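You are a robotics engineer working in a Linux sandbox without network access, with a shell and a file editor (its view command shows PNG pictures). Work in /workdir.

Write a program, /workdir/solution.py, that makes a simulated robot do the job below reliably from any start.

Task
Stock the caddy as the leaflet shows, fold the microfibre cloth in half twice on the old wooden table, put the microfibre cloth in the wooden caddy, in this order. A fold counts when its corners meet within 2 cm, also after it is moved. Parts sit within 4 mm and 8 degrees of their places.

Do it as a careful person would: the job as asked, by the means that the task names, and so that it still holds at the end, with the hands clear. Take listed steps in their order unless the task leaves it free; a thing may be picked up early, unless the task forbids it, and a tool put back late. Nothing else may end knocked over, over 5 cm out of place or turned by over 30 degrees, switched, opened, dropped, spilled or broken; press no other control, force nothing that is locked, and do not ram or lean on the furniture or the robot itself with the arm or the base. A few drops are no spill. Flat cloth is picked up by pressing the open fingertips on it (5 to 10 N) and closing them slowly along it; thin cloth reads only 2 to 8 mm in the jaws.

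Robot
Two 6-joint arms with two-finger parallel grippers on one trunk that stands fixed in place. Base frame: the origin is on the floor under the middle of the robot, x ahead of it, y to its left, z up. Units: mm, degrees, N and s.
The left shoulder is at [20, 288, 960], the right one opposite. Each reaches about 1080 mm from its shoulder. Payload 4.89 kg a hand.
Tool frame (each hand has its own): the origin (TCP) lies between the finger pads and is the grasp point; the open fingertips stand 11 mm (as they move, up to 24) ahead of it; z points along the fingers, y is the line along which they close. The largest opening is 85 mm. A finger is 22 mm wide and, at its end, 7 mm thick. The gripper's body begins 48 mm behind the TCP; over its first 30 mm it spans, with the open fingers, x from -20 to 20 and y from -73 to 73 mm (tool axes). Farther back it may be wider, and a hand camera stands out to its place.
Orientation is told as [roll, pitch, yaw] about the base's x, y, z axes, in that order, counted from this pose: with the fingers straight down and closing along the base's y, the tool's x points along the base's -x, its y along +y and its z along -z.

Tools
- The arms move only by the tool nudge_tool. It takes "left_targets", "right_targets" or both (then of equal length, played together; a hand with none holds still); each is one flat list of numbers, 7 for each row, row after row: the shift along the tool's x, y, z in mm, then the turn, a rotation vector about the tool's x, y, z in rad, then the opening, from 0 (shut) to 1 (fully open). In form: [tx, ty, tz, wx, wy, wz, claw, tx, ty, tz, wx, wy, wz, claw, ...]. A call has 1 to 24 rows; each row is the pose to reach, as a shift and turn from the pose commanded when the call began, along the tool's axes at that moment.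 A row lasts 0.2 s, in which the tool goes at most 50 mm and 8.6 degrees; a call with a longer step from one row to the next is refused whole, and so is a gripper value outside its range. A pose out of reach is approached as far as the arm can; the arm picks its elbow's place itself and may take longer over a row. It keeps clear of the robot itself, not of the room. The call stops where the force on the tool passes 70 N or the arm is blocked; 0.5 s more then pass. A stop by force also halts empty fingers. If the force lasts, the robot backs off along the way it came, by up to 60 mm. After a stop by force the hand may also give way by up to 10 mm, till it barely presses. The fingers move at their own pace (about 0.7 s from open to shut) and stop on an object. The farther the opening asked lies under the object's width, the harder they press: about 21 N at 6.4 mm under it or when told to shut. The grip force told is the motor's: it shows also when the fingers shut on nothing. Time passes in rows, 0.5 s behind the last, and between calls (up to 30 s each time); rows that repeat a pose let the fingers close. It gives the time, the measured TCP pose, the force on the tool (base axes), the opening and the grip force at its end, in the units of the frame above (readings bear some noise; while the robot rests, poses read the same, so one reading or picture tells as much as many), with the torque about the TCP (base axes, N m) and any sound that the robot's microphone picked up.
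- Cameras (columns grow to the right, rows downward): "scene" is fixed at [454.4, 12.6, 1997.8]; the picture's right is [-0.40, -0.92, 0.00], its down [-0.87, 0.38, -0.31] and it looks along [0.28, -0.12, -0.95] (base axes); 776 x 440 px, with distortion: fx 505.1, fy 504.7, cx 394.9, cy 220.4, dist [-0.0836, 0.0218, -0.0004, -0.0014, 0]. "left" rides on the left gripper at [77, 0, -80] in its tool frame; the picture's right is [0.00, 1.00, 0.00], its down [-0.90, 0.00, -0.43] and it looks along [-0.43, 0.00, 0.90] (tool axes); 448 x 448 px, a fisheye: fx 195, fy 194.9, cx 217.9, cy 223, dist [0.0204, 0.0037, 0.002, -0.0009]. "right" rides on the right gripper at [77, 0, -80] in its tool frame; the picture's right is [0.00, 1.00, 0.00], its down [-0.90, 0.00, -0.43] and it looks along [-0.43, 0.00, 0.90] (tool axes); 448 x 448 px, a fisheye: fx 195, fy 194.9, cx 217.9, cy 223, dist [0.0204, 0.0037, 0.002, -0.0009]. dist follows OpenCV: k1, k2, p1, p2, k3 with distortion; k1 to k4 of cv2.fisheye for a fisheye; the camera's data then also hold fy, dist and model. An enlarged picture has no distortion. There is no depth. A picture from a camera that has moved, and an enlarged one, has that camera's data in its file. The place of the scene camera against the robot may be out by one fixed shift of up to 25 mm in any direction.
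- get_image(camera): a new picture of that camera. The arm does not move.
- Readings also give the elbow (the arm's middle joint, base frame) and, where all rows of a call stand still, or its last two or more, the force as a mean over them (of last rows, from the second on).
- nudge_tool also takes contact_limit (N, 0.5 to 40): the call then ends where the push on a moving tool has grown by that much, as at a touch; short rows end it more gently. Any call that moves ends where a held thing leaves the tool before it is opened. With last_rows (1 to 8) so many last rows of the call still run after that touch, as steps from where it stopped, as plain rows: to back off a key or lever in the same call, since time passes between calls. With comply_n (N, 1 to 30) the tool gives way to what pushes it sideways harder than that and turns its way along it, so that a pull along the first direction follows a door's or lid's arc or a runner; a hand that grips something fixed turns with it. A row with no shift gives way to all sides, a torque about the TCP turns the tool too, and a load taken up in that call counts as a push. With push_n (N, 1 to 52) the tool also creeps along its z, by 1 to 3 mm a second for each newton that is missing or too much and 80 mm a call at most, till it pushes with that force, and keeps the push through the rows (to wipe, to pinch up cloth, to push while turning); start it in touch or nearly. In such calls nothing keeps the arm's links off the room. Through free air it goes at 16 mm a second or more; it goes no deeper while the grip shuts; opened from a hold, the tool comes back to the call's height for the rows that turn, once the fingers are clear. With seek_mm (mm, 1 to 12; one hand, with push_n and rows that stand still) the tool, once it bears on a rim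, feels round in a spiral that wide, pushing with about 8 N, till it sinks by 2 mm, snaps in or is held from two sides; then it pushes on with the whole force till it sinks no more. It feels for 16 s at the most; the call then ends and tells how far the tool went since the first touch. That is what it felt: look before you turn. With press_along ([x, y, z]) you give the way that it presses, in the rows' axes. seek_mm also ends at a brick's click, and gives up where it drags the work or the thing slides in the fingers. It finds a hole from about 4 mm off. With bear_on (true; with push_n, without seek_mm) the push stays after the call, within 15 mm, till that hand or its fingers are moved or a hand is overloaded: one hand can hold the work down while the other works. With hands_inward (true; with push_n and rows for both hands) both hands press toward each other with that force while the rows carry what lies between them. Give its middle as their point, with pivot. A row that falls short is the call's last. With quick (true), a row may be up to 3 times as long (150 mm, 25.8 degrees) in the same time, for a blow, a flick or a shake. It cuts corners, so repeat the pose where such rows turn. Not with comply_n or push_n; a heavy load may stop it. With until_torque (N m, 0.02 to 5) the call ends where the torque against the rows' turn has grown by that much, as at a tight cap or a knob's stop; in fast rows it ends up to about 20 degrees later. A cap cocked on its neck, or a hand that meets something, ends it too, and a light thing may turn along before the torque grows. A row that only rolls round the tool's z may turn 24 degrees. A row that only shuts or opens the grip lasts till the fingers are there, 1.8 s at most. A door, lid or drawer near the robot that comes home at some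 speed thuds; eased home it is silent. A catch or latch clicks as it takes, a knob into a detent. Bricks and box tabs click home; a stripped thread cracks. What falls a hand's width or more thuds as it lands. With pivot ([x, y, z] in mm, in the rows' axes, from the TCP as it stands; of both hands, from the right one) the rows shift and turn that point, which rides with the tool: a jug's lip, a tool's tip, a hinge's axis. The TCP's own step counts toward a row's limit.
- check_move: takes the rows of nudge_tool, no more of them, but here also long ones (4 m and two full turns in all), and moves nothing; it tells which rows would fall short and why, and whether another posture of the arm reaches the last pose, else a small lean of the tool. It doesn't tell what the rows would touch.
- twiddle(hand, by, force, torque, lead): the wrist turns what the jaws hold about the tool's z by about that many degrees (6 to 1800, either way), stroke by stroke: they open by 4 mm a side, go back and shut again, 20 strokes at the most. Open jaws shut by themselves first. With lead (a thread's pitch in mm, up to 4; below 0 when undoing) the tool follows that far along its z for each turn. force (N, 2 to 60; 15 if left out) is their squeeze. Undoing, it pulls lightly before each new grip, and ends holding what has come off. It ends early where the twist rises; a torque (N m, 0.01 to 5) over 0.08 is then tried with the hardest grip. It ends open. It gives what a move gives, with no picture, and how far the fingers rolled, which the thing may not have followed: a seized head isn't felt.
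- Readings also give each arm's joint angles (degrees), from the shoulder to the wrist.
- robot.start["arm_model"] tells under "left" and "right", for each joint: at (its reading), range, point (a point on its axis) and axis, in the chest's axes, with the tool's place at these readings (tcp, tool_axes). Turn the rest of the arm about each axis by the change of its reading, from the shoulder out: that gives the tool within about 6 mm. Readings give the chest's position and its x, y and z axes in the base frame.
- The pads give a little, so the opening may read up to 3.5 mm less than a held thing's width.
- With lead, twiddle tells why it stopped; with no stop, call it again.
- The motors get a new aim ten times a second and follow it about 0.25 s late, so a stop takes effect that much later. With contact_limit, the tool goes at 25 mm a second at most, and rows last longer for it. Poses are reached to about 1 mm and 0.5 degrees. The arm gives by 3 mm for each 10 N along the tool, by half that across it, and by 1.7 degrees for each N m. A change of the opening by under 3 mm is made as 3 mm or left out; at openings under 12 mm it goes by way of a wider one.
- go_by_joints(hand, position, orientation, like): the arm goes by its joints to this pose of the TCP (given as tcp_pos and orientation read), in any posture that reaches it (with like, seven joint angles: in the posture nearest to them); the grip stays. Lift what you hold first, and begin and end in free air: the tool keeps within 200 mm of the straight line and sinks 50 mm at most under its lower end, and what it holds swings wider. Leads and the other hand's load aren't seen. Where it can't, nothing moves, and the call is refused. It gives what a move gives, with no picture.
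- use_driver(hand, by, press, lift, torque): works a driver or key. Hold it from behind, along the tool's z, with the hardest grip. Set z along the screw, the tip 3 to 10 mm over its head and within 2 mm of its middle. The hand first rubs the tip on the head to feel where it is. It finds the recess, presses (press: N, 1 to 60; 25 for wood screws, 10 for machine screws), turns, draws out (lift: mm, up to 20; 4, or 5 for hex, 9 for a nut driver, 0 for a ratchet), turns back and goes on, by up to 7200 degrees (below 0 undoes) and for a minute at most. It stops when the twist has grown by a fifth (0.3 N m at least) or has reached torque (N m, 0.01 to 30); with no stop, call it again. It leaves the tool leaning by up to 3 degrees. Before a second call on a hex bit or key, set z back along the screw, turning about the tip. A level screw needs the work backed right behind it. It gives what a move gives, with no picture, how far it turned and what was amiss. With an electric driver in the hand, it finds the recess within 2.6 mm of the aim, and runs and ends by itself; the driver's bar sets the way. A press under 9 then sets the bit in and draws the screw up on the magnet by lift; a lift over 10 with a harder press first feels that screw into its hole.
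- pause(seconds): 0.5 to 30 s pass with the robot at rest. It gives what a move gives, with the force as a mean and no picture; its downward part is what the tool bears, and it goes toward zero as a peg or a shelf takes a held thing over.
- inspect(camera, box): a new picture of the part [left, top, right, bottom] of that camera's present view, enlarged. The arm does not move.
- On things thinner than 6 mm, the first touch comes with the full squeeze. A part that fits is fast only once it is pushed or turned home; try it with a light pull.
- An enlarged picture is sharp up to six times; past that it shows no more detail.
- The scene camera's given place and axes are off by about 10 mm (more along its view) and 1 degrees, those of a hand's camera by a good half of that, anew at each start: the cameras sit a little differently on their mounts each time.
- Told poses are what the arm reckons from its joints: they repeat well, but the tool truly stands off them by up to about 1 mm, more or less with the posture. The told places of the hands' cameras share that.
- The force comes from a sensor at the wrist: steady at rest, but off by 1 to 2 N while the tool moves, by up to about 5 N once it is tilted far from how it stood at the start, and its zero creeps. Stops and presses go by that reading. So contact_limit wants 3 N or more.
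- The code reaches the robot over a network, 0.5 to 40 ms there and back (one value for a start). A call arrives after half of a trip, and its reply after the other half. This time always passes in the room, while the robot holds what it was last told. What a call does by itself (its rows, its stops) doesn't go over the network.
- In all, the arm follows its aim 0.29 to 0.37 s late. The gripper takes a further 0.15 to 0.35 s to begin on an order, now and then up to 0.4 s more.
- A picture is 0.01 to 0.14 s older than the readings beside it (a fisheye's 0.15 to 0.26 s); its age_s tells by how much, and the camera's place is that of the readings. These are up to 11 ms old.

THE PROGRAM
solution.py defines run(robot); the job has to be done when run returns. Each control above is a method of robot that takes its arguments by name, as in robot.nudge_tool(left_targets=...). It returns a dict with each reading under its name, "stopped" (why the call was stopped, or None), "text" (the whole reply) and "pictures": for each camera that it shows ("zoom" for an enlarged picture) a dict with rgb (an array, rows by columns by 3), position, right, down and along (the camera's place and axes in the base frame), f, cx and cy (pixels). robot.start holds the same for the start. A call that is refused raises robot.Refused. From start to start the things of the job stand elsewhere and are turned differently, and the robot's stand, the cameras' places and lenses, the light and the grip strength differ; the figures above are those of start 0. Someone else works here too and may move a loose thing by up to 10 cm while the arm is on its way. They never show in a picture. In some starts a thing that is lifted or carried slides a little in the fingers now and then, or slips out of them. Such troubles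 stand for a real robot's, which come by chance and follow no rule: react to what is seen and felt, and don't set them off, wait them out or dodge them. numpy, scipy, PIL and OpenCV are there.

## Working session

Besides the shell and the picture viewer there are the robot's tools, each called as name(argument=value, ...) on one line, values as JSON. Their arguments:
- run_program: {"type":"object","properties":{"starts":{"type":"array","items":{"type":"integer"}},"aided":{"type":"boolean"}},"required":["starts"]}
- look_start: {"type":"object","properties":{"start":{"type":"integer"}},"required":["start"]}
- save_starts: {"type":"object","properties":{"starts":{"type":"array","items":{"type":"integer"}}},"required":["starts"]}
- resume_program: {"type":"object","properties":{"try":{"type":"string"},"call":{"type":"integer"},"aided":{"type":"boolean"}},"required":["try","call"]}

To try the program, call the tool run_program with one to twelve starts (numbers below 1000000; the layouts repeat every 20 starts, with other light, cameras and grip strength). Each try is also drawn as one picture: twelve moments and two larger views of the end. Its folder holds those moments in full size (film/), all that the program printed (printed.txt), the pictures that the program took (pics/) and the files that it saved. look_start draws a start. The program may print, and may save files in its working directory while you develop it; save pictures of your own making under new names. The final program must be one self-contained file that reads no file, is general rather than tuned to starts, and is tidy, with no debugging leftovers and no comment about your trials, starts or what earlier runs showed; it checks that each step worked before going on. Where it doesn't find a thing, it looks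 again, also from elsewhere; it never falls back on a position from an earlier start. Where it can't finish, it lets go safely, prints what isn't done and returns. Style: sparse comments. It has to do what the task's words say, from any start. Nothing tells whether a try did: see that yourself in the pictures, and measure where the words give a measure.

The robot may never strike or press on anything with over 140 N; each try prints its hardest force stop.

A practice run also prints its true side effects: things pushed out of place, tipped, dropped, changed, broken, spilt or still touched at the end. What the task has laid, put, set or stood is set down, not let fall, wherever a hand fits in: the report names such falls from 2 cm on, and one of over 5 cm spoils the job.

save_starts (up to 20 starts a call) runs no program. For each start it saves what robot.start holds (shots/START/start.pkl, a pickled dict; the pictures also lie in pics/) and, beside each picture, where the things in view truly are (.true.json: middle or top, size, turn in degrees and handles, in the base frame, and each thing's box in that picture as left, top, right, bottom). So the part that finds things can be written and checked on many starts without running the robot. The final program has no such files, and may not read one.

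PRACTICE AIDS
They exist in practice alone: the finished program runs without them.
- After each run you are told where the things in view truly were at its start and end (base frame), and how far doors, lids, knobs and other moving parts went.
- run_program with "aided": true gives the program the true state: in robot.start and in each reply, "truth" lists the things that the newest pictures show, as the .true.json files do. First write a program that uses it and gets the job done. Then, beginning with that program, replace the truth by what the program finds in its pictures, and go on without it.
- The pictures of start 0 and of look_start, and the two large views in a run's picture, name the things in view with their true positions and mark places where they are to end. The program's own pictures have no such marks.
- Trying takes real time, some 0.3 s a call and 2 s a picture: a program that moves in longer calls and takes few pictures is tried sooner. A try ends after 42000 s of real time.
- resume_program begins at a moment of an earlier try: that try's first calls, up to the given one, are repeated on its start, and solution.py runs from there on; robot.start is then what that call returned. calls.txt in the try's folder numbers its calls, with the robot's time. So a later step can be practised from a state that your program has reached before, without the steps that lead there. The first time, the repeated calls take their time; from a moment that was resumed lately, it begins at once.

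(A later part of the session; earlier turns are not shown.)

```bash
cd /workdir; for s in 642 640; do echo "== $s"; awk '/PLOUGH torch/,/RESULT torch/' runs/069_start$s/notes.txt | grep -v -E " caddy 0| fallen |travel " | cut -c1-190 | head -n 64; done
```

```text
== 642
200   464 PLOUGH torch deck [ 619. -250.  771.] 88 42.04
203   476    TRUTH moved small black torch [619.0, -250.0, 771.0] [658.0, -251.0, 770.0] 88
207   480 LIES deck [26.5 -4.2 -9.9] 172.00 88 r 15.50
211   485 locate torch 2 450 0.41 [ 665.2 -252.6  771.5] tilt 90.00 err [ 7.2 -1.6  1.5] 88
211   485 plan 16 -inf None
211   485 plan 8 -inf None
211   485 roll [ 666.3 -212.4  811. ] [-1.  0.  0.] [ 0.  0. -1.] [-30.    0.8  -0. ]
214   504 locate torch 1 15 0.32 [ 659.6 -250.2  771.5] tilt 90.00 err [1.6 0.8 1.5] 88
215   509 touch [-0.4  0.1 -0.7] [-0.8, 0.3, 1.3]
216   512    TRUTH moved small black torch [657.0, -251.0, 770.0] [643.0, -251.0, 771.0] 90
216   512 rolled [-29.7   1.5   0.2] [-0.1, 0.5, 6.7]
216   512 RETRY torch there is no room for the fingers
217   514    TRUTH moved small black torch [643.0, -251.0, 771.0] [641.0, -245.0, 770.0] 88
222   520 locate torch 2 450 0.53 [ 641.9 -246.6  771.5] tilt 90.00 err [ 0.9 -0.6  1.5] 88
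222   520 plan 16 19.67 (0, 30)
224   533 locate torch 1 15 0.51 [ 641.7 -245.2  771.5] tilt 90.00 err [0.7 0.8 1.5] 88
226   538 locate torch 1 15 0.44 [ 642.1 -244.9  771.5] tilt 90.00 err [1.1 1.1 1.5] 88
228   542 RETRY torch the fingers met something
234   553 locate torch 2 450 0.52 [ 642.2 -245.9  771.5] tilt 90.00 err [ 1.2 -0.9  0.5] 88
234   553 plan 16 18.29 (0, 30)
237   571 locate torch 1 15 0.56 [ 642.3 -246.   771.5] tilt 90.00 err [ 1.3 -1.   0.5] 88
239   577 locate torch 1 15 0.37 [ 642.1 -247.9  771.5] tilt 90.00 err [ 1.1 -2.9  0.5] 88
241   581 RETRY torch the fingers met something
247   592 locate torch 2 450 0.49 [ 642.4 -245.8  771.5] tilt 90.00 err [ 1.4 -0.8  0.5] 88
247   592 plan 16 11.96 (0, 30)
249   604 locate torch 1 15 0.50 [ 642.5 -245.   771.5] tilt 90.00 err [ 1.5 -0.   0.5] 88
251   609 locate torch 1 15 0.43 [ 642.2 -244.8  771.5] tilt 90.00 err [1.2 0.2 0.5] 88
253   613 RETRY torch the fingers met something
259   624 locate torch 2 450 0.50 [ 642.4 -245.7  771.5] tilt 90.00 err [ 1.4 -0.7  0.5] 88
259   624 plan 16 10.22 (0, 30)
262   642 locate torch 1 15 0.58 [ 642.5 -246.1  771.5] tilt 90.00 err [ 1.5 -1.1  0.5] 88
264   648 locate torch 1 15 0.37 [ 642.2 -248.1  771.5] tilt 90.00 err [ 1.2 -3.1  0.5] 88
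266   652 RETRY torch the fingers met something
272   663 locate torch 2 450 0.51 [ 642.3 -245.9  771.5] tilt 90.00 err [ 1.3 -0.9  0.5] 88
272   663 plan 16 4.23 (0, 30)
274   675 locate torch 1 15 0.46 [ 642.5 -245.3  771.5] tilt 90.00 err [ 1.5 -0.3  0.5] 88
276   680 locate torch 1 15 0.48 [ 642.4 -244.7  771.5] tilt 90.00 err [1.4 0.3 0.5] 88
278   684 RETRY torch the fingers met something
284   695 locate torch 2 450 0.55 [ 642.4 -245.8  771.5] tilt 90.00 err [ 1.4 -0.8  0.5] 88
284   695 plan 16 2.64 (0, 30)
287   713 locate torch 1 15 0.58 [ 642.3 -245.7  771.5] tilt 90.00 err [ 1.3 -0.7  0.5] 88
289   719 locate torch 1 15 0.38 [ 642.1 -248.3  771.5] tilt 90.00 err [ 1.1 -3.3  0.5] 88
291   723 RETRY torch the fingers met something
297   734 locate torch 2 450 0.50 [ 642.  -245.9  771.5] tilt 90.00 err [ 1.  -0.9  0.5] 88
297   734 plan 16 -3.69 (0, 30)
299   746 locate torch 1 15 0.50 [ 642.4 -245.2  771.5] tilt 90.00 err [ 1.4 -0.2  0.5] 88
301   751 locate torch 1 15 0.45 [ 642.6 -244.5  771.5] tilt 90.00 err [1.6 0.5 0.5] 88
303   754 RETRY torch the fingers met something
309   765 locate torch 2 450 0.51 [ 642.6 -245.5  771.5] tilt 90.00 err [ 1.6 -0.5  0.5] 88
309   765 plan 16 -5.43 (0, 30)
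312   783 locate torch 1 15 0.58 [ 642.5 -245.6  771.5] tilt 90.00 err [ 1.5 -0.6  0.5] 88
314   789 locate torch 1 15 0.37 [ 642.2 -248.5  771.5] tilt 90.00 err [ 1.2 -3.5  0.5] 88
316   793 RETRY torch the fingers met something
322   804 locate torch 2 450 0.52 [ 642.5 -245.7  771.5] tilt 90.00 err [ 1.5 -0.7  0.5] 88
322   804 plan 16 -11.71 (0, 30)
324   816 locate torch 1 15 0.51 [ 642.6 -245.7  771.5] tilt 90.00 err [ 1.6 -0.7  0.5] 88
326   821 locate torch 1 15 0.43 [ 642.8 -244.6  771.5] tilt 90.00 err [1.8 0.4 0.5] 88
328   824 RETRY torch the fingers met something
334   835 locate torch 2 450 0.52 [ 642.5 -245.5  771.5] tilt 90.00 err [ 1.5 -0.5  0.5] 88
334   835 plan 16 -13.29 (0, 30)
337   853 locate torch 1 15 0.58 [ 642.6 -246.   771.5] tilt 90.00 err [ 1.6 -1.   0.5] 88
339   858 locate torch 1 15 0.39 [ 642.6 -248.6  771.5] tilt 90.00 err [ 1.6 -3.6  0.5] 88
341   863 RETRY torch the fingers met something
347   873 locate torch 2 450 0.52 [ 642.6 -245.7  771.5] tilt 90.00 err [ 1.6 -0.7  0.5] 88
== 640
242   609 PLOUGH torch deck [ 725. -194.  771.] 88 45.17
245   621    TRUTH moved small black torch [725.0, -194.0, 771.0] [766.0, -195.0, 770.0] 88
249   626 LIES deck [ 25.3 -16.3  -9.8] 172.00 88 r 15.50
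253   631 locate torch 2 450 0.40 [ 773.7 -195.5  771.5] tilt 90.00 err [ 7.7 -0.5  1.5] 88
253   631 plan 16 -inf None
253   631 plan 8 -inf None
253   631 roll [ 774.4 -155.3  811. ] [-1.  0.  0.] [ 0.  0. -1.] [-30.    0.5  -0. ]
256   650 locate torch 1 15 0.35 [ 766.9 -193.9  771.5] tilt 90.00 err [0.9 1.1 1.5] 88
256   650 RETRY torch there is no room for the fingers
262   658 locate torch 2 450 0.40 [ 773.5 -195.4  771.5] tilt 90.00 err [ 7.5 -0.4  1.5] 88
262   658 plan 16 -inf None
262   658 plan 8 -inf None
262   658 roll [ 773.9 -155.2  811. ] [-1.  0.  0.] [ 0.  0. -1.] [-30.    0.3  -0. ]
264   676 locate torch 1 15 0.32 [ 775.5 -195.7  771.5] tilt 90.00 err [ 9.5 -0.7  1.5] 88
265   681 touch [-0.7 -0.  -0.8] [-0.8, 1.1, 1.3]
266   684    TRUTH moved small black torch [766.0, -195.0, 770.0] [752.0, -195.0, 771.0] 90
266   684 rolled [-29.2   1.1   0.3] [0.8, 1.7, 4.7]
266   684 RETRY torch there is no room for the fingers
272   693 locate torch 2 450 0.43 [ 751.1 -192.5  771.5] tilt 90.00 err [ 0.1 -0.5  1.5] 88
272   693 plan 16 18.35 (0, 30)
274   706 locate torch 1 15 0.35 [ 751.2 -191.7  771.5] tilt 90.00 err [0.2 0.3 1.5] 88
276   712 locate torch 1 15 0.42 [ 751.8 -191.6  771.5] tilt 90.00 err [0.8 0.4 1.5] 88
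278   716 RETRY torch the fingers met something
284   727 locate torch 2 450 0.40 [ 751.5 -192.   771.5] tilt 90.00 err [0.5 0.  0.5] 88
284   727 plan 16 18.10 (0, 30)
287   744 locate torch 1 15 0.34 [ 751.9 -191.   771.5] tilt 90.00 err [0.9 1.  0.5] 88
289   750 locate torch 1 15 0.00
289   750 locate torch 1 130 0.11 [ 793.9 -117.6  838.8] tilt 0.00 err [42.9 74.4 67.8] 88
289   750 RETRY torch it is not where it was
295   764 locate torch 2 450 0.53 [ 751.4 -192.2  771.5] tilt 90.00 err [ 0.4 -0.2  0.5] 88
295   764 plan 16 10.26 (0, 30)
297   777 locate torch 1 15 0.43 [ 751.5 -191.7  771.5] tilt 90.00 err [0.5 0.3 0.5] 88
299   783 locate torch 1 15 0.43 [ 751.8 -191.6  771.5] tilt 90.00 err [0.8 0.4 0.5] 88
301   787 RETRY torch the fingers met something
307   798 locate torch 2 450 0.42 [ 751.5 -191.9  771.5] tilt 90.00 err [0.5 0.1 0.5] 88
307   798 plan 16 10.24 (0, 30)
310   816 locate torch 1 15 0.36 [ 752.  -191.4  771.5] tilt 90.00 err [1.  0.6 0.5] 88
312   821 locate torch 1 15 0.30 [ 752.  -192.8  771.5] tilt 90.00 err [ 1.  -0.8  0.5] 88
314   825 RETRY torch the fingers met something
320   836 locate torch 2 450 0.49 [ 751.4 -191.8  771.5] tilt 90.00 err [0.4 0.2 0.5] 88
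320   836 plan 16 2.36 (0, 30)
322   849 locate torch 1 15 0.36 [ 751.9 -191.6  771.5] tilt 90.00 err [0.9 0.4 0.5] 88
324   854 locate torch 1 15 0.44 [ 751.7 -191.8  771.5] tilt 90.00 err [0.7 0.2 0.5] 88
326   858 RETRY torch the fingers met something
332   869 locate torch 2 450 0.46 [ 751.6 -191.5  771.5] tilt 90.00 err [0.6 0.5 0.5] 88
332   869 plan 16 2.30 (0, 30)
335   886 locate torch 1 15 0.31 [ 751.7 -191.3  771.5] tilt 90.00 err [0.7 0.7 0.5] 88
337   892 locate torch 1 15 0.00
337   892 locate torch 1 130 0.12 [ 794.5 -117.2  838.8] tilt 0.00 err [43.5 74.8 67.8] 88
337   892 RETRY torch it is not where it was
343   905 locate torch 2 450 0.52 [ 751.8 -191.9  771.5] tilt 90.00 err [0.8 0.1 0.5] 88
343   905 plan 16 -5.77 (0, 30)
345   919 locate torch 1 15 0.41 [ 751.9 -192.   771.5] tilt 90.00 err [0.9 0.  0.5] 88
347   924 locate torch 1 15 0.49 [ 751.9 -191.6  771.5] tilt 90.00 err [0.9 0.4 0.5] 88
349   928 RETRY torch the fingers met something
355   940 locate torch 2 450 0.44 [ 751.4 -191.9  771.5] tilt 90.00 err [0.4 0.1 0.5] 88
355   940 plan 16 -5.44 (0, 30)
358   958 locate torch 1 15 0.32 [ 752.3 -191.2  771.5] tilt 90.00 err [1.3 0.8 0.5] 88
360   963 locate torch 1 15 0.00
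360   963 locate torch 1 130 0.13 [ 794.2 -117.6  838.8] tilt 0.00 err [43.2 74.4 67.8] 88
360   963 RETRY torch it is not where it was
366   977 locate torch 2 450 0.45 [ 751.8 -191.9  771.5] tilt 90.00 err [0.8 0.1 0.5] 88
366   977 plan 16 -15.20 (0, 38)
369   994 locate torch 1 15 0.43 [ 752.  -191.2  771.5] tilt 90.00 err [1.  0.8 0.5] 88
```

```bash
cd /workdir && grep -h -E "LIES|RETRY|RESULT (c|o|t|b)| rolled | touch |SCENE" runs/069_start64{1,3,5,7}/notes.txt | cut -c1-130
```

```text
 91   203 LIES deck [24.2  9.2 -6.2] 0.00 90 r 19
 99   229 touch [ 0.7  0.2 -0.3] [-0.3, -0.7, 1.7]
100   232 rolled [-29.7  -0.2  -0.1] [0.2, 0.2, 5.7]
100   232 RETRY cleaner can there is no room for the fingers
149   338 RESULT cleaner can deck ok 134.10
181   409 LIES deck [ 24.8  24.6 -10.2] -173.00 90 r 15
189   433 touch [ 0.   0.3 -0.4] [-0.3, -0.5, 1.4]
190   436 rolled [-28.4  -3.5   0.6] [0.3, -1.2, 3.9]
190   436 RETRY oil bottle there is no room for the fingers
214   493 RESULT oil bottle deck ok 83.60
247   565 LIES deck [ 26.  -27.1 -11.2] -179.00 88 r 15.50
257   613 touch [ 0.3 -0.7 -0.1] [-0.4, -0.8, 1.2]
258   616 rolled [-28.9   0.1   0.3] [-0.2, 0.5, 4.9]
258   616 RETRY torch there is no room for the fingers
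281   676 RESULT torch deck ok 110.70
281   676 SCENE failed no grip within reach
309   744 RESULT brush None ok 57.20
 91   205 LIES near [-133.1   -3.5   -5.3] -2.00 90 r 19
 99   228 touch [-0.   0.1 -0.8] [0.0, 0.2, 0.1]
100   231 rolled [29.9 -0.7 -0.1] [-0.9, -0.8, 4.7]
100   231 RETRY cleaner can there is no room for the fingers
140   323 RESULT cleaner can near ok 118.40
140   323 SCENE failed no grip within reach
164   381 RESULT oil bottle None ok 41.40
197   454 LIES deck [ 25.1 -20.3 -10.3] 0.00 88 r 15.50
203   477 RETRY torch there is no room for the fingers
212   513 touch [ 0.8  0.3 -0.6] [-0.2, 0.0, 1.1]
213   516 rolled [-30.3   1.8   0.5] [0.3, 1.2, 5.2]
213   516 RETRY torch there is no room for the fingers
225   548 RETRY torch the fingers met something
238   588 RETRY torch the fingers met something
261   651 RESULT torch deck ok 197.00
261   651 SCENE failed no grip within reach
291   722 RESULT brush None ok 59.10
 86   196 LIES deck [27.1 13.8 -4.3] 0.00 90 r 19
 94   220 touch [ 0.1 -0.6 -0.8] [0.2, -0.4, 1.1]
 95   223 rolled [-28.8  -0.1  -0.1] [0.8, -0.3, 3.1]
 95   223 RETRY cleaner can there is no room for the fingers
137   323 RESULT cleaner can deck ok 126.20
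174   417 LIES deck [ 25.2 -18.4  -8.3] -173.00 90 r 15
181   435 RETRY oil bottle there is no room for the fingers
190   461 touch [ 0.4  0.5 -0.9] [0.1, -0.3, 1.1]
191   464 rolled [-29.6  -4.2   0.4] [0.4, -1.1, 4.6]
191   464 RETRY oil bottle there is no room for the fingers
200   489 touch [ 0.7 -0.6 -1. ] [0.3, -0.6, 1.5]
201   492 rolled [-29.9  -3.5   0.6] [0.3, 0.0, 5.6]
201   492 RETRY oil bottle there is no room for the fingers
225   548 RESULT oil bottle deck ok 131.50
257   616 LIES deck [ 26.1 -14.9  -9.3] -178.00 88 r 15.50
265   647 touch [-0.  -0.2 -0.8] [0.4, -1.0, 1.5]
266   650 rolled [-30.2   0.7   0.3] [0.6, -1.1, 4.7]
266   650 RETRY torch there is no room for the fingers
278   681 RETRY torch the fingers met something
291   722 RETRY torch the fingers met something
303   756 RETRY torch the fingers met something
314   791 RETRY torch it is not where it was
340   876 RESULT torch deck ok 259.90
340   876 SCENE failed no grip within reach
370   944 RESULT brush None ok 57.40
 98   233 LIES deck [24.6 -3.5 -4.1] 1.00 90 r 19
106   257 touch [ 0.3 -0.1 -1. ] [-0.9, 0.1, 1.4]
107   260 rolled [-29.9  -0.7  -0.3] [0.5, 1.1, 1.5]
107   260 RETRY cleaner can there is no room for the fingers
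152   361 RESULT cleaner can deck ok 127.80
188   444 LIES deck [24.6 23.5 -8.1] 8.00 90 r 15
196   468 touch [-0.2 -0.  -0.8] [-0.7, 0.3, -0.4]
197   471 rolled [-28.7  -4.1   0.2] [-0.1, 0.0, 2.2]
197   471 RETRY oil bottle there is no room for the fingers
206   496 touch [ 0.3 -0.2 -0.8] [-1.3, 0.2, 0.3]
207   498 rolled [-29.5  -4.1   0.1] [0.0, -1.1, 2.9]
207   498 RETRY oil bottle there is no room for the fingers
219   528 RETRY oil bottle the fingers met something
232   568 RETRY oil bottle the fingers met something
255   629 RESULT oil bottle deck ok 184.60
255   629 SCENE failed no grip within reach
282   683 RESULT torch None ok 44.10
315   756 LIES deck [ 34.1  21.  -12.1] -179.00 90 r 11.50
319   762 RETRY brush no grip within reach
325   778 RETRY brush no grip within reach
335   815 touch [ 0.6  0.1 -0.8] [-0.8, 0.1, 0.3]
336   818 rolled [-30.    0.5  -2. ] [-0.8, 0.2, -0.8]
336   818 RETRY brush there is no room for the fingers
345   842 touch [ 0.2 -0.6 -0.8] [-0.6, 0.0, 0.7]
346   845 rolled [-30.5  -0.2  -0.4] [-1.1, -0.3, 4.0]
346   845 RETRY brush there is no room for the fingers
367   895 RESULT brush deck ok 138.80
```

```bash
cd /workdir && ls bak | tail -12 && wc -l dev/{head,geo,see,items,scene,body,bench,stock,fold,main}.py
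```

```text
see_061.py
see_063.py
solution_026.py
solution_028.py
solution_040.py
solution_053.py
solution_060.py
solution_061.py
solution_063.py
stock.py
stock_061.py
stock_063.py
   97 dev/head.py
  153 dev/geo.py
  243 dev/see.py
  216 dev/items.py
  123 dev/scene.py
  103 dev/body.py
  107 dev/bench.py
  342 dev/stock.py
  250 dev/fold.py
   21 dev/main.py
 1655 total
```

```bash
cd /workdir && cat dev/stock.py
```

```text
NOISE = np.array([[0.8, 2, 0.8], [0.012, 0.035, 0.012]])


def in_hand(kind, pitch, depth):
    """An item in the tool's frame, gripped at an angle to its axis with the fingertips that far past it."""
    R = tool(0, pitch)
    p = kind.hold[0] * UP - (tips(kind.hold[1]) - depth) * R[:, 2]
    return Thing(kind, -p @ R, UP @ R)


def best_pose(held, thing, gap, points, dislike, least=2.5):
    """The hand's best pose for having the held item where the thing is: score, position and rotation."""
    best = -100.0, None, None
    shut, lowest = held.kind.hold[1], thing.cloud()[:, 2].min()
    for angle in np.arange(0, 360, 7.5):
        R = thing.frame @ turn(angle) @ held.frame.T
        p = thing.foot - R @ held.foot
        if R[2, 2] > -0.46 or abs(R[2, 1]) > 0.3:
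            continue
        if not all(reachable('right', q, R) for q in (p, at(p, ABOVE_ALL + max(underhang(R, shut), p[2] - lowest)))):
            continue
        room, cost = 16.0, dislike(p, R) + 15 * abs(R[2, 1])
        for lift, width in ((0, shut + gap), (0, shut), (25, shut + gap), (55, shut + gap), (90, shut + gap)):
            if room - cost > best[0]:
                room = min(room, clearance(p + lift * UP, R, width, points))
        if room > least and room - cost > best[0]:
            best = room - cost, p, R
    return best


class Stocker:
    """Puts the items in their holes with the right hand."""

    def __init__(self, bench):
        self.bench, self.body = bench, bench.body
        self.held = self.bias = None
        self.failed = []

    def pose(self):
        return self.body.pos('right'), self.body.rot('right')

    def carried(self):
        return [self.held.moved(*self.pose())] if self.held else []

    def move(self, *stops, **options):
        """Moves through the stops and tells whether it got there; a lost item ends the attempt."""
        stopped = self.body.go(*({'right': stop} for stop in stops), **options)
        lost = 'left the tool' in (stopped or '')
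        if self.held and (lost or self.body.width('right') < 0.4 * self.held.kind.hold[1]):
            self.held = None
            raise Retry('it slipped from the fingers')
        return not stopped

    def travel(self, p, R, claw=None):
        """Goes toward the place above a pose; with an item, low and slowly, and a part of a long way at a time."""
        bench, start = self.bench, self.pose()
        shape = hand_cloud(max(self.body.width('right'), 85 * (claw or 0)))
        points, ground = bench.obstacles(), lambda P: np.full(P.shape[:-1], ABOVE_ALL - LIFT)
        if self.held:
            shape = np.vstack([shape, self.held.cloud()])
            points, ground = np.vstack([points, bench.caddy.cloud()]), bench.caddy.ground
        for margin in (8, 4, 0) if self.held else (24, 12, 8, 4, 0):
            stops = route(start, (p, R), shape, points, ground, margin, bench.edge + 40)
            if stops:
                break
        else:
            raise Retry('no clear way')
        note('travel', margin, len(stops), np.array([s[0] for s in stops[::6] + stops[-1:]]).round().astype(int).tolist())
        if self.held:
            self.move(*self.first_leg(stops), hold=2, contact_limit=5)
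        elif margin < 24:
            self.move(*[(*stop, claw) for stop in stops], step=12, hold=2)
        else:
            self.move(*[(*stop, claw) for stop in stops], hold=2)

    def first_leg(self, stops):
        """The stops up to the next look. An item that has slid down must be seen before it meets higher ground."""
        ground = [self.bench.caddy.ground(self.held.moved(*stop).cloud()).max() for stop in stops]
        steps = [i for i in range(4, min(len(stops), 24)) if ground[i] > ground[i - 1]]
        return stops[:min(steps, default=18 if len(stops) > 24 else 24)]

    def goals(self, kind):
        """Where an item may be put: in its hole, else stood or laid in the compartment to be gripped anew."""
        caddy = self.bench.caddy
        back = -caddy.frame[:, 0]
        lying = caddy.point(-55, 0, FLOOR + kind.hold[1] / 2) - back * kind.parts[-1][1] / 2
        return [caddy.seated(kind), Thing(kind, caddy.point(-65, 0, FLOOR)), Thing(kind, lying, back)]

    def plan_placing(self, held, goal, now):
        bench, kind = self.bench, held.kind
        rim = at(goal.foot, RIM) + kind.hole[2] * ring(12)

        def dislike(p, R):
            seen = self.body.view_from(p + (RIM + 7 - FLOOR) * UP, R, kind.hold[1]).sees(rim, bench.things(kind))
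            return 8 * (1 - seen.mean()) + 0.02 * way('right', p, now, p, R)[2]

        return best_pose(held, goal, 8, np.vstack([bench.obstacles(kind), bench.caddy.cloud()]), dislike,
                         -1 if self.held else 2.5)

    def plan_grip(self, thing):
        """The best grip of an item: how it will lie in the hand, the hand's pose, its opening and the goal it suits."""
        kind, now = thing.kind, self.pose()[1]
        points = np.vstack([self.bench.obstacles(kind), self.bench.caddy.cloud()])

        def dislike(p, R):
            again = sum(np.linalg.norm(rotvec(R.T @ other)) < 0.6 for other in self.failed)
            return 8 * again + 0.02 * way('right', p, now, p, R)[2]

        if thing.stands:
            grips = [(pitch, 10, max(0.35 * pitch, -0.2 * pitch)) for pitch in (0, -12, 12, -24, 24, -34, 34)]
        else:
            grips = [(side * pitch, depth, -0.6 * depth) for side in (-1, 1) for depth in (10, 5, 1)
                     for pitch in (30, 38, 45, 52, 60, 75, 90, 105, 120, 135, 150)]
        best = -np.inf, None
        for gap, least in ((16, 2.5), (8, 0.5)):
            for pitch, depth, cost in grips:
                held = in_hand(kind, pitch, depth)
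                score, p, R = best_pose(held, thing, gap, points, dislike, least)
                for i, goal in enumerate(self.goals(kind)):
                    further = np.linalg.norm(goal.middle - thing.middle) > 25 or goal.axis @ thing.axis < 0.9
                    if p is not None and further and score - cost - 25 * i + 16 > best[0]:
                        placing, q, _ = self.plan_placing(held, goal, R)
                        if q is not None and score - cost - 25 * i + placing > best[0]:
                            best = score - cost - 25 * i + placing, (held, p, R, (kind.hold[1] + gap) / 85, i)
            note('plan', gap, best[0], best[1] and (best[1][4], round(np.degrees(np.arccos(min(1, -best[1][2][2, 2]))))))
            if best[1]:
                break
        return best[1]

    def plan_roll(self, thing):
        """The pose that sets the shut fingertips on top of a lying item, and the stroke toward its freer side."""
        height, width = thing.kind.hold
        points = np.vstack([self.bench.obstacles(thing.kind), self.bench.caddy.cloud()])
        spot, side = thing.foot + height * thing.axis, unit(np.cross(thing.axis, UP))
        side = max((side, -side), key=lambda s: cdist([spot + 20 * s], points).min())
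        poses = [leaned('right', spot + ahead * side + (width / 2 + tips(0)) * UP, tool(heading(side) + yaw))
                 for ahead in (-4, 0, 4) for yaw in (0, 180, 90, 270)]

        def room(pose):
            p, R = pose
            return min(2.5, *(clearance(q, R, 0, points) if reachable('right', q, R) else -1
                              for q in (p, p + 30 * side, p + 45 * UP, p + 90 * UP)))

        best = max(poses, key=room)
        if abs(thing.axis[2]) > 0.5 or room(best) < 1:
            raise Retry('no grip within reach')
        return *best, 30 * side

    def search(self, kind, near):
        """Looks for an item from more and more places."""
        bench, views = self.bench, []
        bench.forget(kind)
        x, y = np.clip(near[:2], [540, -420], [800, 100])
        for eye, yaw in (((x - 50, y, 1090), 0), ((x, y - 110, 1090), 70), ((x, y + 110, 1090), -70),
                         ((560, -400, 1130), 0), ((820, -380, 1120), 0), ((700, 130, 1150), 0),
                         ((690, -150, 1170), 120)):
            views.append(self.body.look_from(eye, tool(yaw)))
            bench.follow_caddy(views[-1])
            if len(views) > 1 and bench.locate(views[-3:], kind, (x, y), 450, 0.34, False):
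                return bench.follow_things(views[-1], kind)
        raise Retry('it is nowhere to be seen')

    def sight(self, kind):
        """Looks at an item from close by; tells whether all is where it was thought to be."""
        bench, view = self.bench, self.body.look()
        thing, places = bench.loose[kind], bench.places()
        bench.follow_caddy(view)
        seen = any(bench.locate([view], kind, thing.middle, span, least, thing.stands)
                   for span, least in ((15, 0.22), (130, 0.33)))
        if not seen or kind in bench.filled:
            raise Retry('it is not where it was')
        bench.follow_things(view, kind)
        return not bench.changed(places)

    def roll_clear(self, kind):
        """Rolls an item away from what leaves the fingers no room."""
        p, R, stroke = self.plan_roll(self.bench.loose[kind])
        note('roll', p, R[:, 0], R[:, 2], stroke)
        self.travel(p, R, 0)
        if self.sight(kind):
            self.move((p - 5 * UP,), contact_limit=4)
            touch = self.body.pos('right')
            note('touch', touch - p, self.body.read['right_contact_force'])
            if touch[2] < p[2] + 5:
                self.move((touch - 2 * UP,), (touch - 2 * UP + stroke,), step=3, contact_limit=20)
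                note('rolled', self.body.pos('right') - touch, self.body.read['right_contact_force'])

    def approach(self, kind):
        """Brings the open hand just over an item; returns the pose to grip it in and the goal that this is good for."""
        bench = self.bench
        for _ in range(5):
            plan = self.plan_grip(bench.loose[kind])
            if plan is None:
                self.roll_clear(kind)
                raise Retry('there is no room for the fingers')
            held, p, R, claw, goal = plan
            self.travel(p, R, claw)
            over = bench.loose[kind].cloud()[:, 2].max() + 8 + tips(85 * claw)
            if self.sight(kind) and self.move((at(p, over),), contact_limit=4) and self.sight(kind):
                p = p + at(bench.loose[kind].middle - held.moved(p, R).middle, 0)
                self.move((at(p, over),), hold=1)
                return p, goal
            self.rise()
        raise Retry('it does not keep still')

    def pick(self, kind):
        """Grips an item; returns which goal it is to go to."""
        bench, body = self.bench, self.body
        p, goal = self.approach(kind)
        if not self.move((p,), contact_limit=4) and body.pos('right')[2] > p[2] + 4:
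            raise Retry('the fingers met something')
        body.still({'right': [0] * 4})
        note('grip', body.width('right'), body.read['right_finger_force'], body.read['right_contact_force'])
        if abs(body.width('right') - kind.hold[1] + 2) > 6:
            raise Retry('the grip missed')
        thing = bench.loose.pop(kind)
        p, R = self.pose()
        seen = thing.moved(-p @ R, R.T)
        self.held, self.bias = Thing(kind, seen.foot * [1, 0, 1], seen.axis * [1, 0, 1]), np.zeros((2, 3))
        if thing.stands:
            change, rating = self.look_at_held()
            note('reference', rating, change[0], np.degrees(change[1]))
            if rating > 0.35 and np.linalg.norm(change[0]) < 6:
                self.bias = change
        if bench.caddy.ground(thing.middle) == RIM:
            self.move((p + 45 * UP,), step=10)
        return goal

    def look_at_held(self):
        """How far the held item's foot and axis seem to have moved in the fingers, and a rating."""
        held, thing = self.held, self.carried()[0]
        view = self.body.look(np.vstack([thing.cloud(), thing.foot - 55 * thing.axis]))
        before = Thing(held.kind, *[held.foot, held.axis] + self.bias)
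        now, rating = held_thing(view, before, [self.bench.caddy, *self.bench.things()])
        return np.array([now.foot - before.foot, now.axis - before.axis]), rating

    def aim(self, goal):
        """Looks at the caddy and at the held item; returns the hand's pose that brings the item to its goal."""
        bench, kind = self.bench, self.held.kind
        view = self.body.look()
        found = bench.follow_caddy(view, self.carried())
        bench.follow_things(view, held=self.carried())
        foot = self.carried()[0].foot
        if foot[2] > RIM + 12 or bench.caddy.ground(foot) < RIM:
            change, rating = self.look_at_held()
            slid, swung = (change - np.clip(change, -NOISE, NOISE)) * (rating > 0.35)
            self.held = Thing(kind, self.held.foot + slid, self.held.axis + swung)
            note('held', rating, change[0], np.degrees(change[1]), thing=self.carried()[0])
        return found, *self.plan_placing(self.held, self.goals(kind)[goal], self.pose()[1])[1:]

    def place(self, goal):
        """Brings the held item to its goal and lets go of it there."""
        bench, body, kind = self.bench, self.body, self.held.kind
        found, (_, p, R) = False, self.plan_placing(self.held, self.goals(kind)[goal], self.pose()[1])
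        for _ in range(18):
            here = self.pose()[0]
            if p is None and goal == 2:
                raise Retry('there is no room for the hand')
            if p is None:
                goal += 1
            elif max(way('right', *self.pose(), at(p, here[2]), R)[1:]) > 9:
                self.travel(p, R)
            elif not found:
                self.move((at(here, min(here[2] + 30, p[2] + 130)),), step=10, hold=2)
            elif self.lower(p, R, goal == 0):
                break
            found, p, R = self.aim(goal)
        else:
            raise Retry('it would not go in')
        thing, self.held = self.carried()[0], None
        self.set_down()
        if goal == 0 and thing.foot[2] < FLOOR + 5:
            bench.filled.append(kind)
        else:
            view = body.look()
            bench.follow_caddy(view, [thing])
            bench.locate([view], kind, thing.middle, 15, 0.22, thing.stands)

    def lower(self, p, R, hole):
        """Lowers the held item till it touches; tells whether it is down."""
        body = self.body

        def short():
            return body.pos('right')[2] - p[2]

        self.move((at(p, body.pos('right')[2]), R), hold=2)
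        self.move((p - 6 * UP,), contact_limit=4)
        note('lower', short(), body.read['right_contact_force'])
        if hole and 8 < short() < 34:
            self.move((p - 2 * UP,), step=2, contact_limit=10)
            note('again', body.pos('right') - p, body.read['right_contact_force'])
        if hole and 8 < short() < 34:
            body.still({'right': [0, 0]}, push_n=8, seek_mm=5, press_along=(-UP @ R).tolist())
            note('seek', body.pos('right') - p, body.read['right_contact_force'])
        if short() < (8 if hole else 17):
            return True
        self.move((body.pos('right') + max(25, RIM - FLOOR + 25 - short()) * UP,), step=10, hold=2)
        return False

    def rise(self):
        p, R = self.pose()
        self.move((at(p, max(p[2], ABOVE_ALL + underhang(R, 0))),), step=25)

    def set_down(self):
        """Lowers what the hand still holds till it bears on something, lets go and rises."""
        if self.held:
            self.held = None
            self.move((self.body.pos('right') - 200 * UP,), contact_limit=4)
        self.body.still({'right': [min(1, (self.body.width('right') + 10) / 85)] * 5})
        self.rise()

    def check(self):
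        """Looks at the stocked caddy from two sides and sees to any item that isn't in its hole."""
        bench, deck = self.bench, self.bench.caddy.point(100, 0, 1060)
        views = []
        for offset, yaw, pitch in (([-130, -60, 0], 20, -20), ([-20, -130, 0], 85, -20)):
            views.append(self.body.look_from(deck + offset, tool(yaw, pitch)))
            bench.follow_caddy(views[-1])
        for kind in KINDS:
            if not bench.locate(views, kind, bench.caddy.seated(kind).foot, 10, 0.2):
                bench.forget(kind)
            self.stock(kind)

    def stock(self, kind):
        bench, trouble, self.failed = self.bench, None, []
        near = bench.caddy.top + [0, -200, 0]
        for _ in range(12):
            try:
                if kind not in bench.loose and kind not in bench.filled:
                    self.search(kind, near)
                if kind in bench.filled:
                    return
                self.place(self.pick(kind))
            except Retry as error:
                note('RETRY', kind.name, error)
                trouble, near = error, self.body.pos('right')
                self.failed.append(self.pose()[1])
                self.set_down()
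                bench.forget(kind)
        raise Failed(trouble)
```

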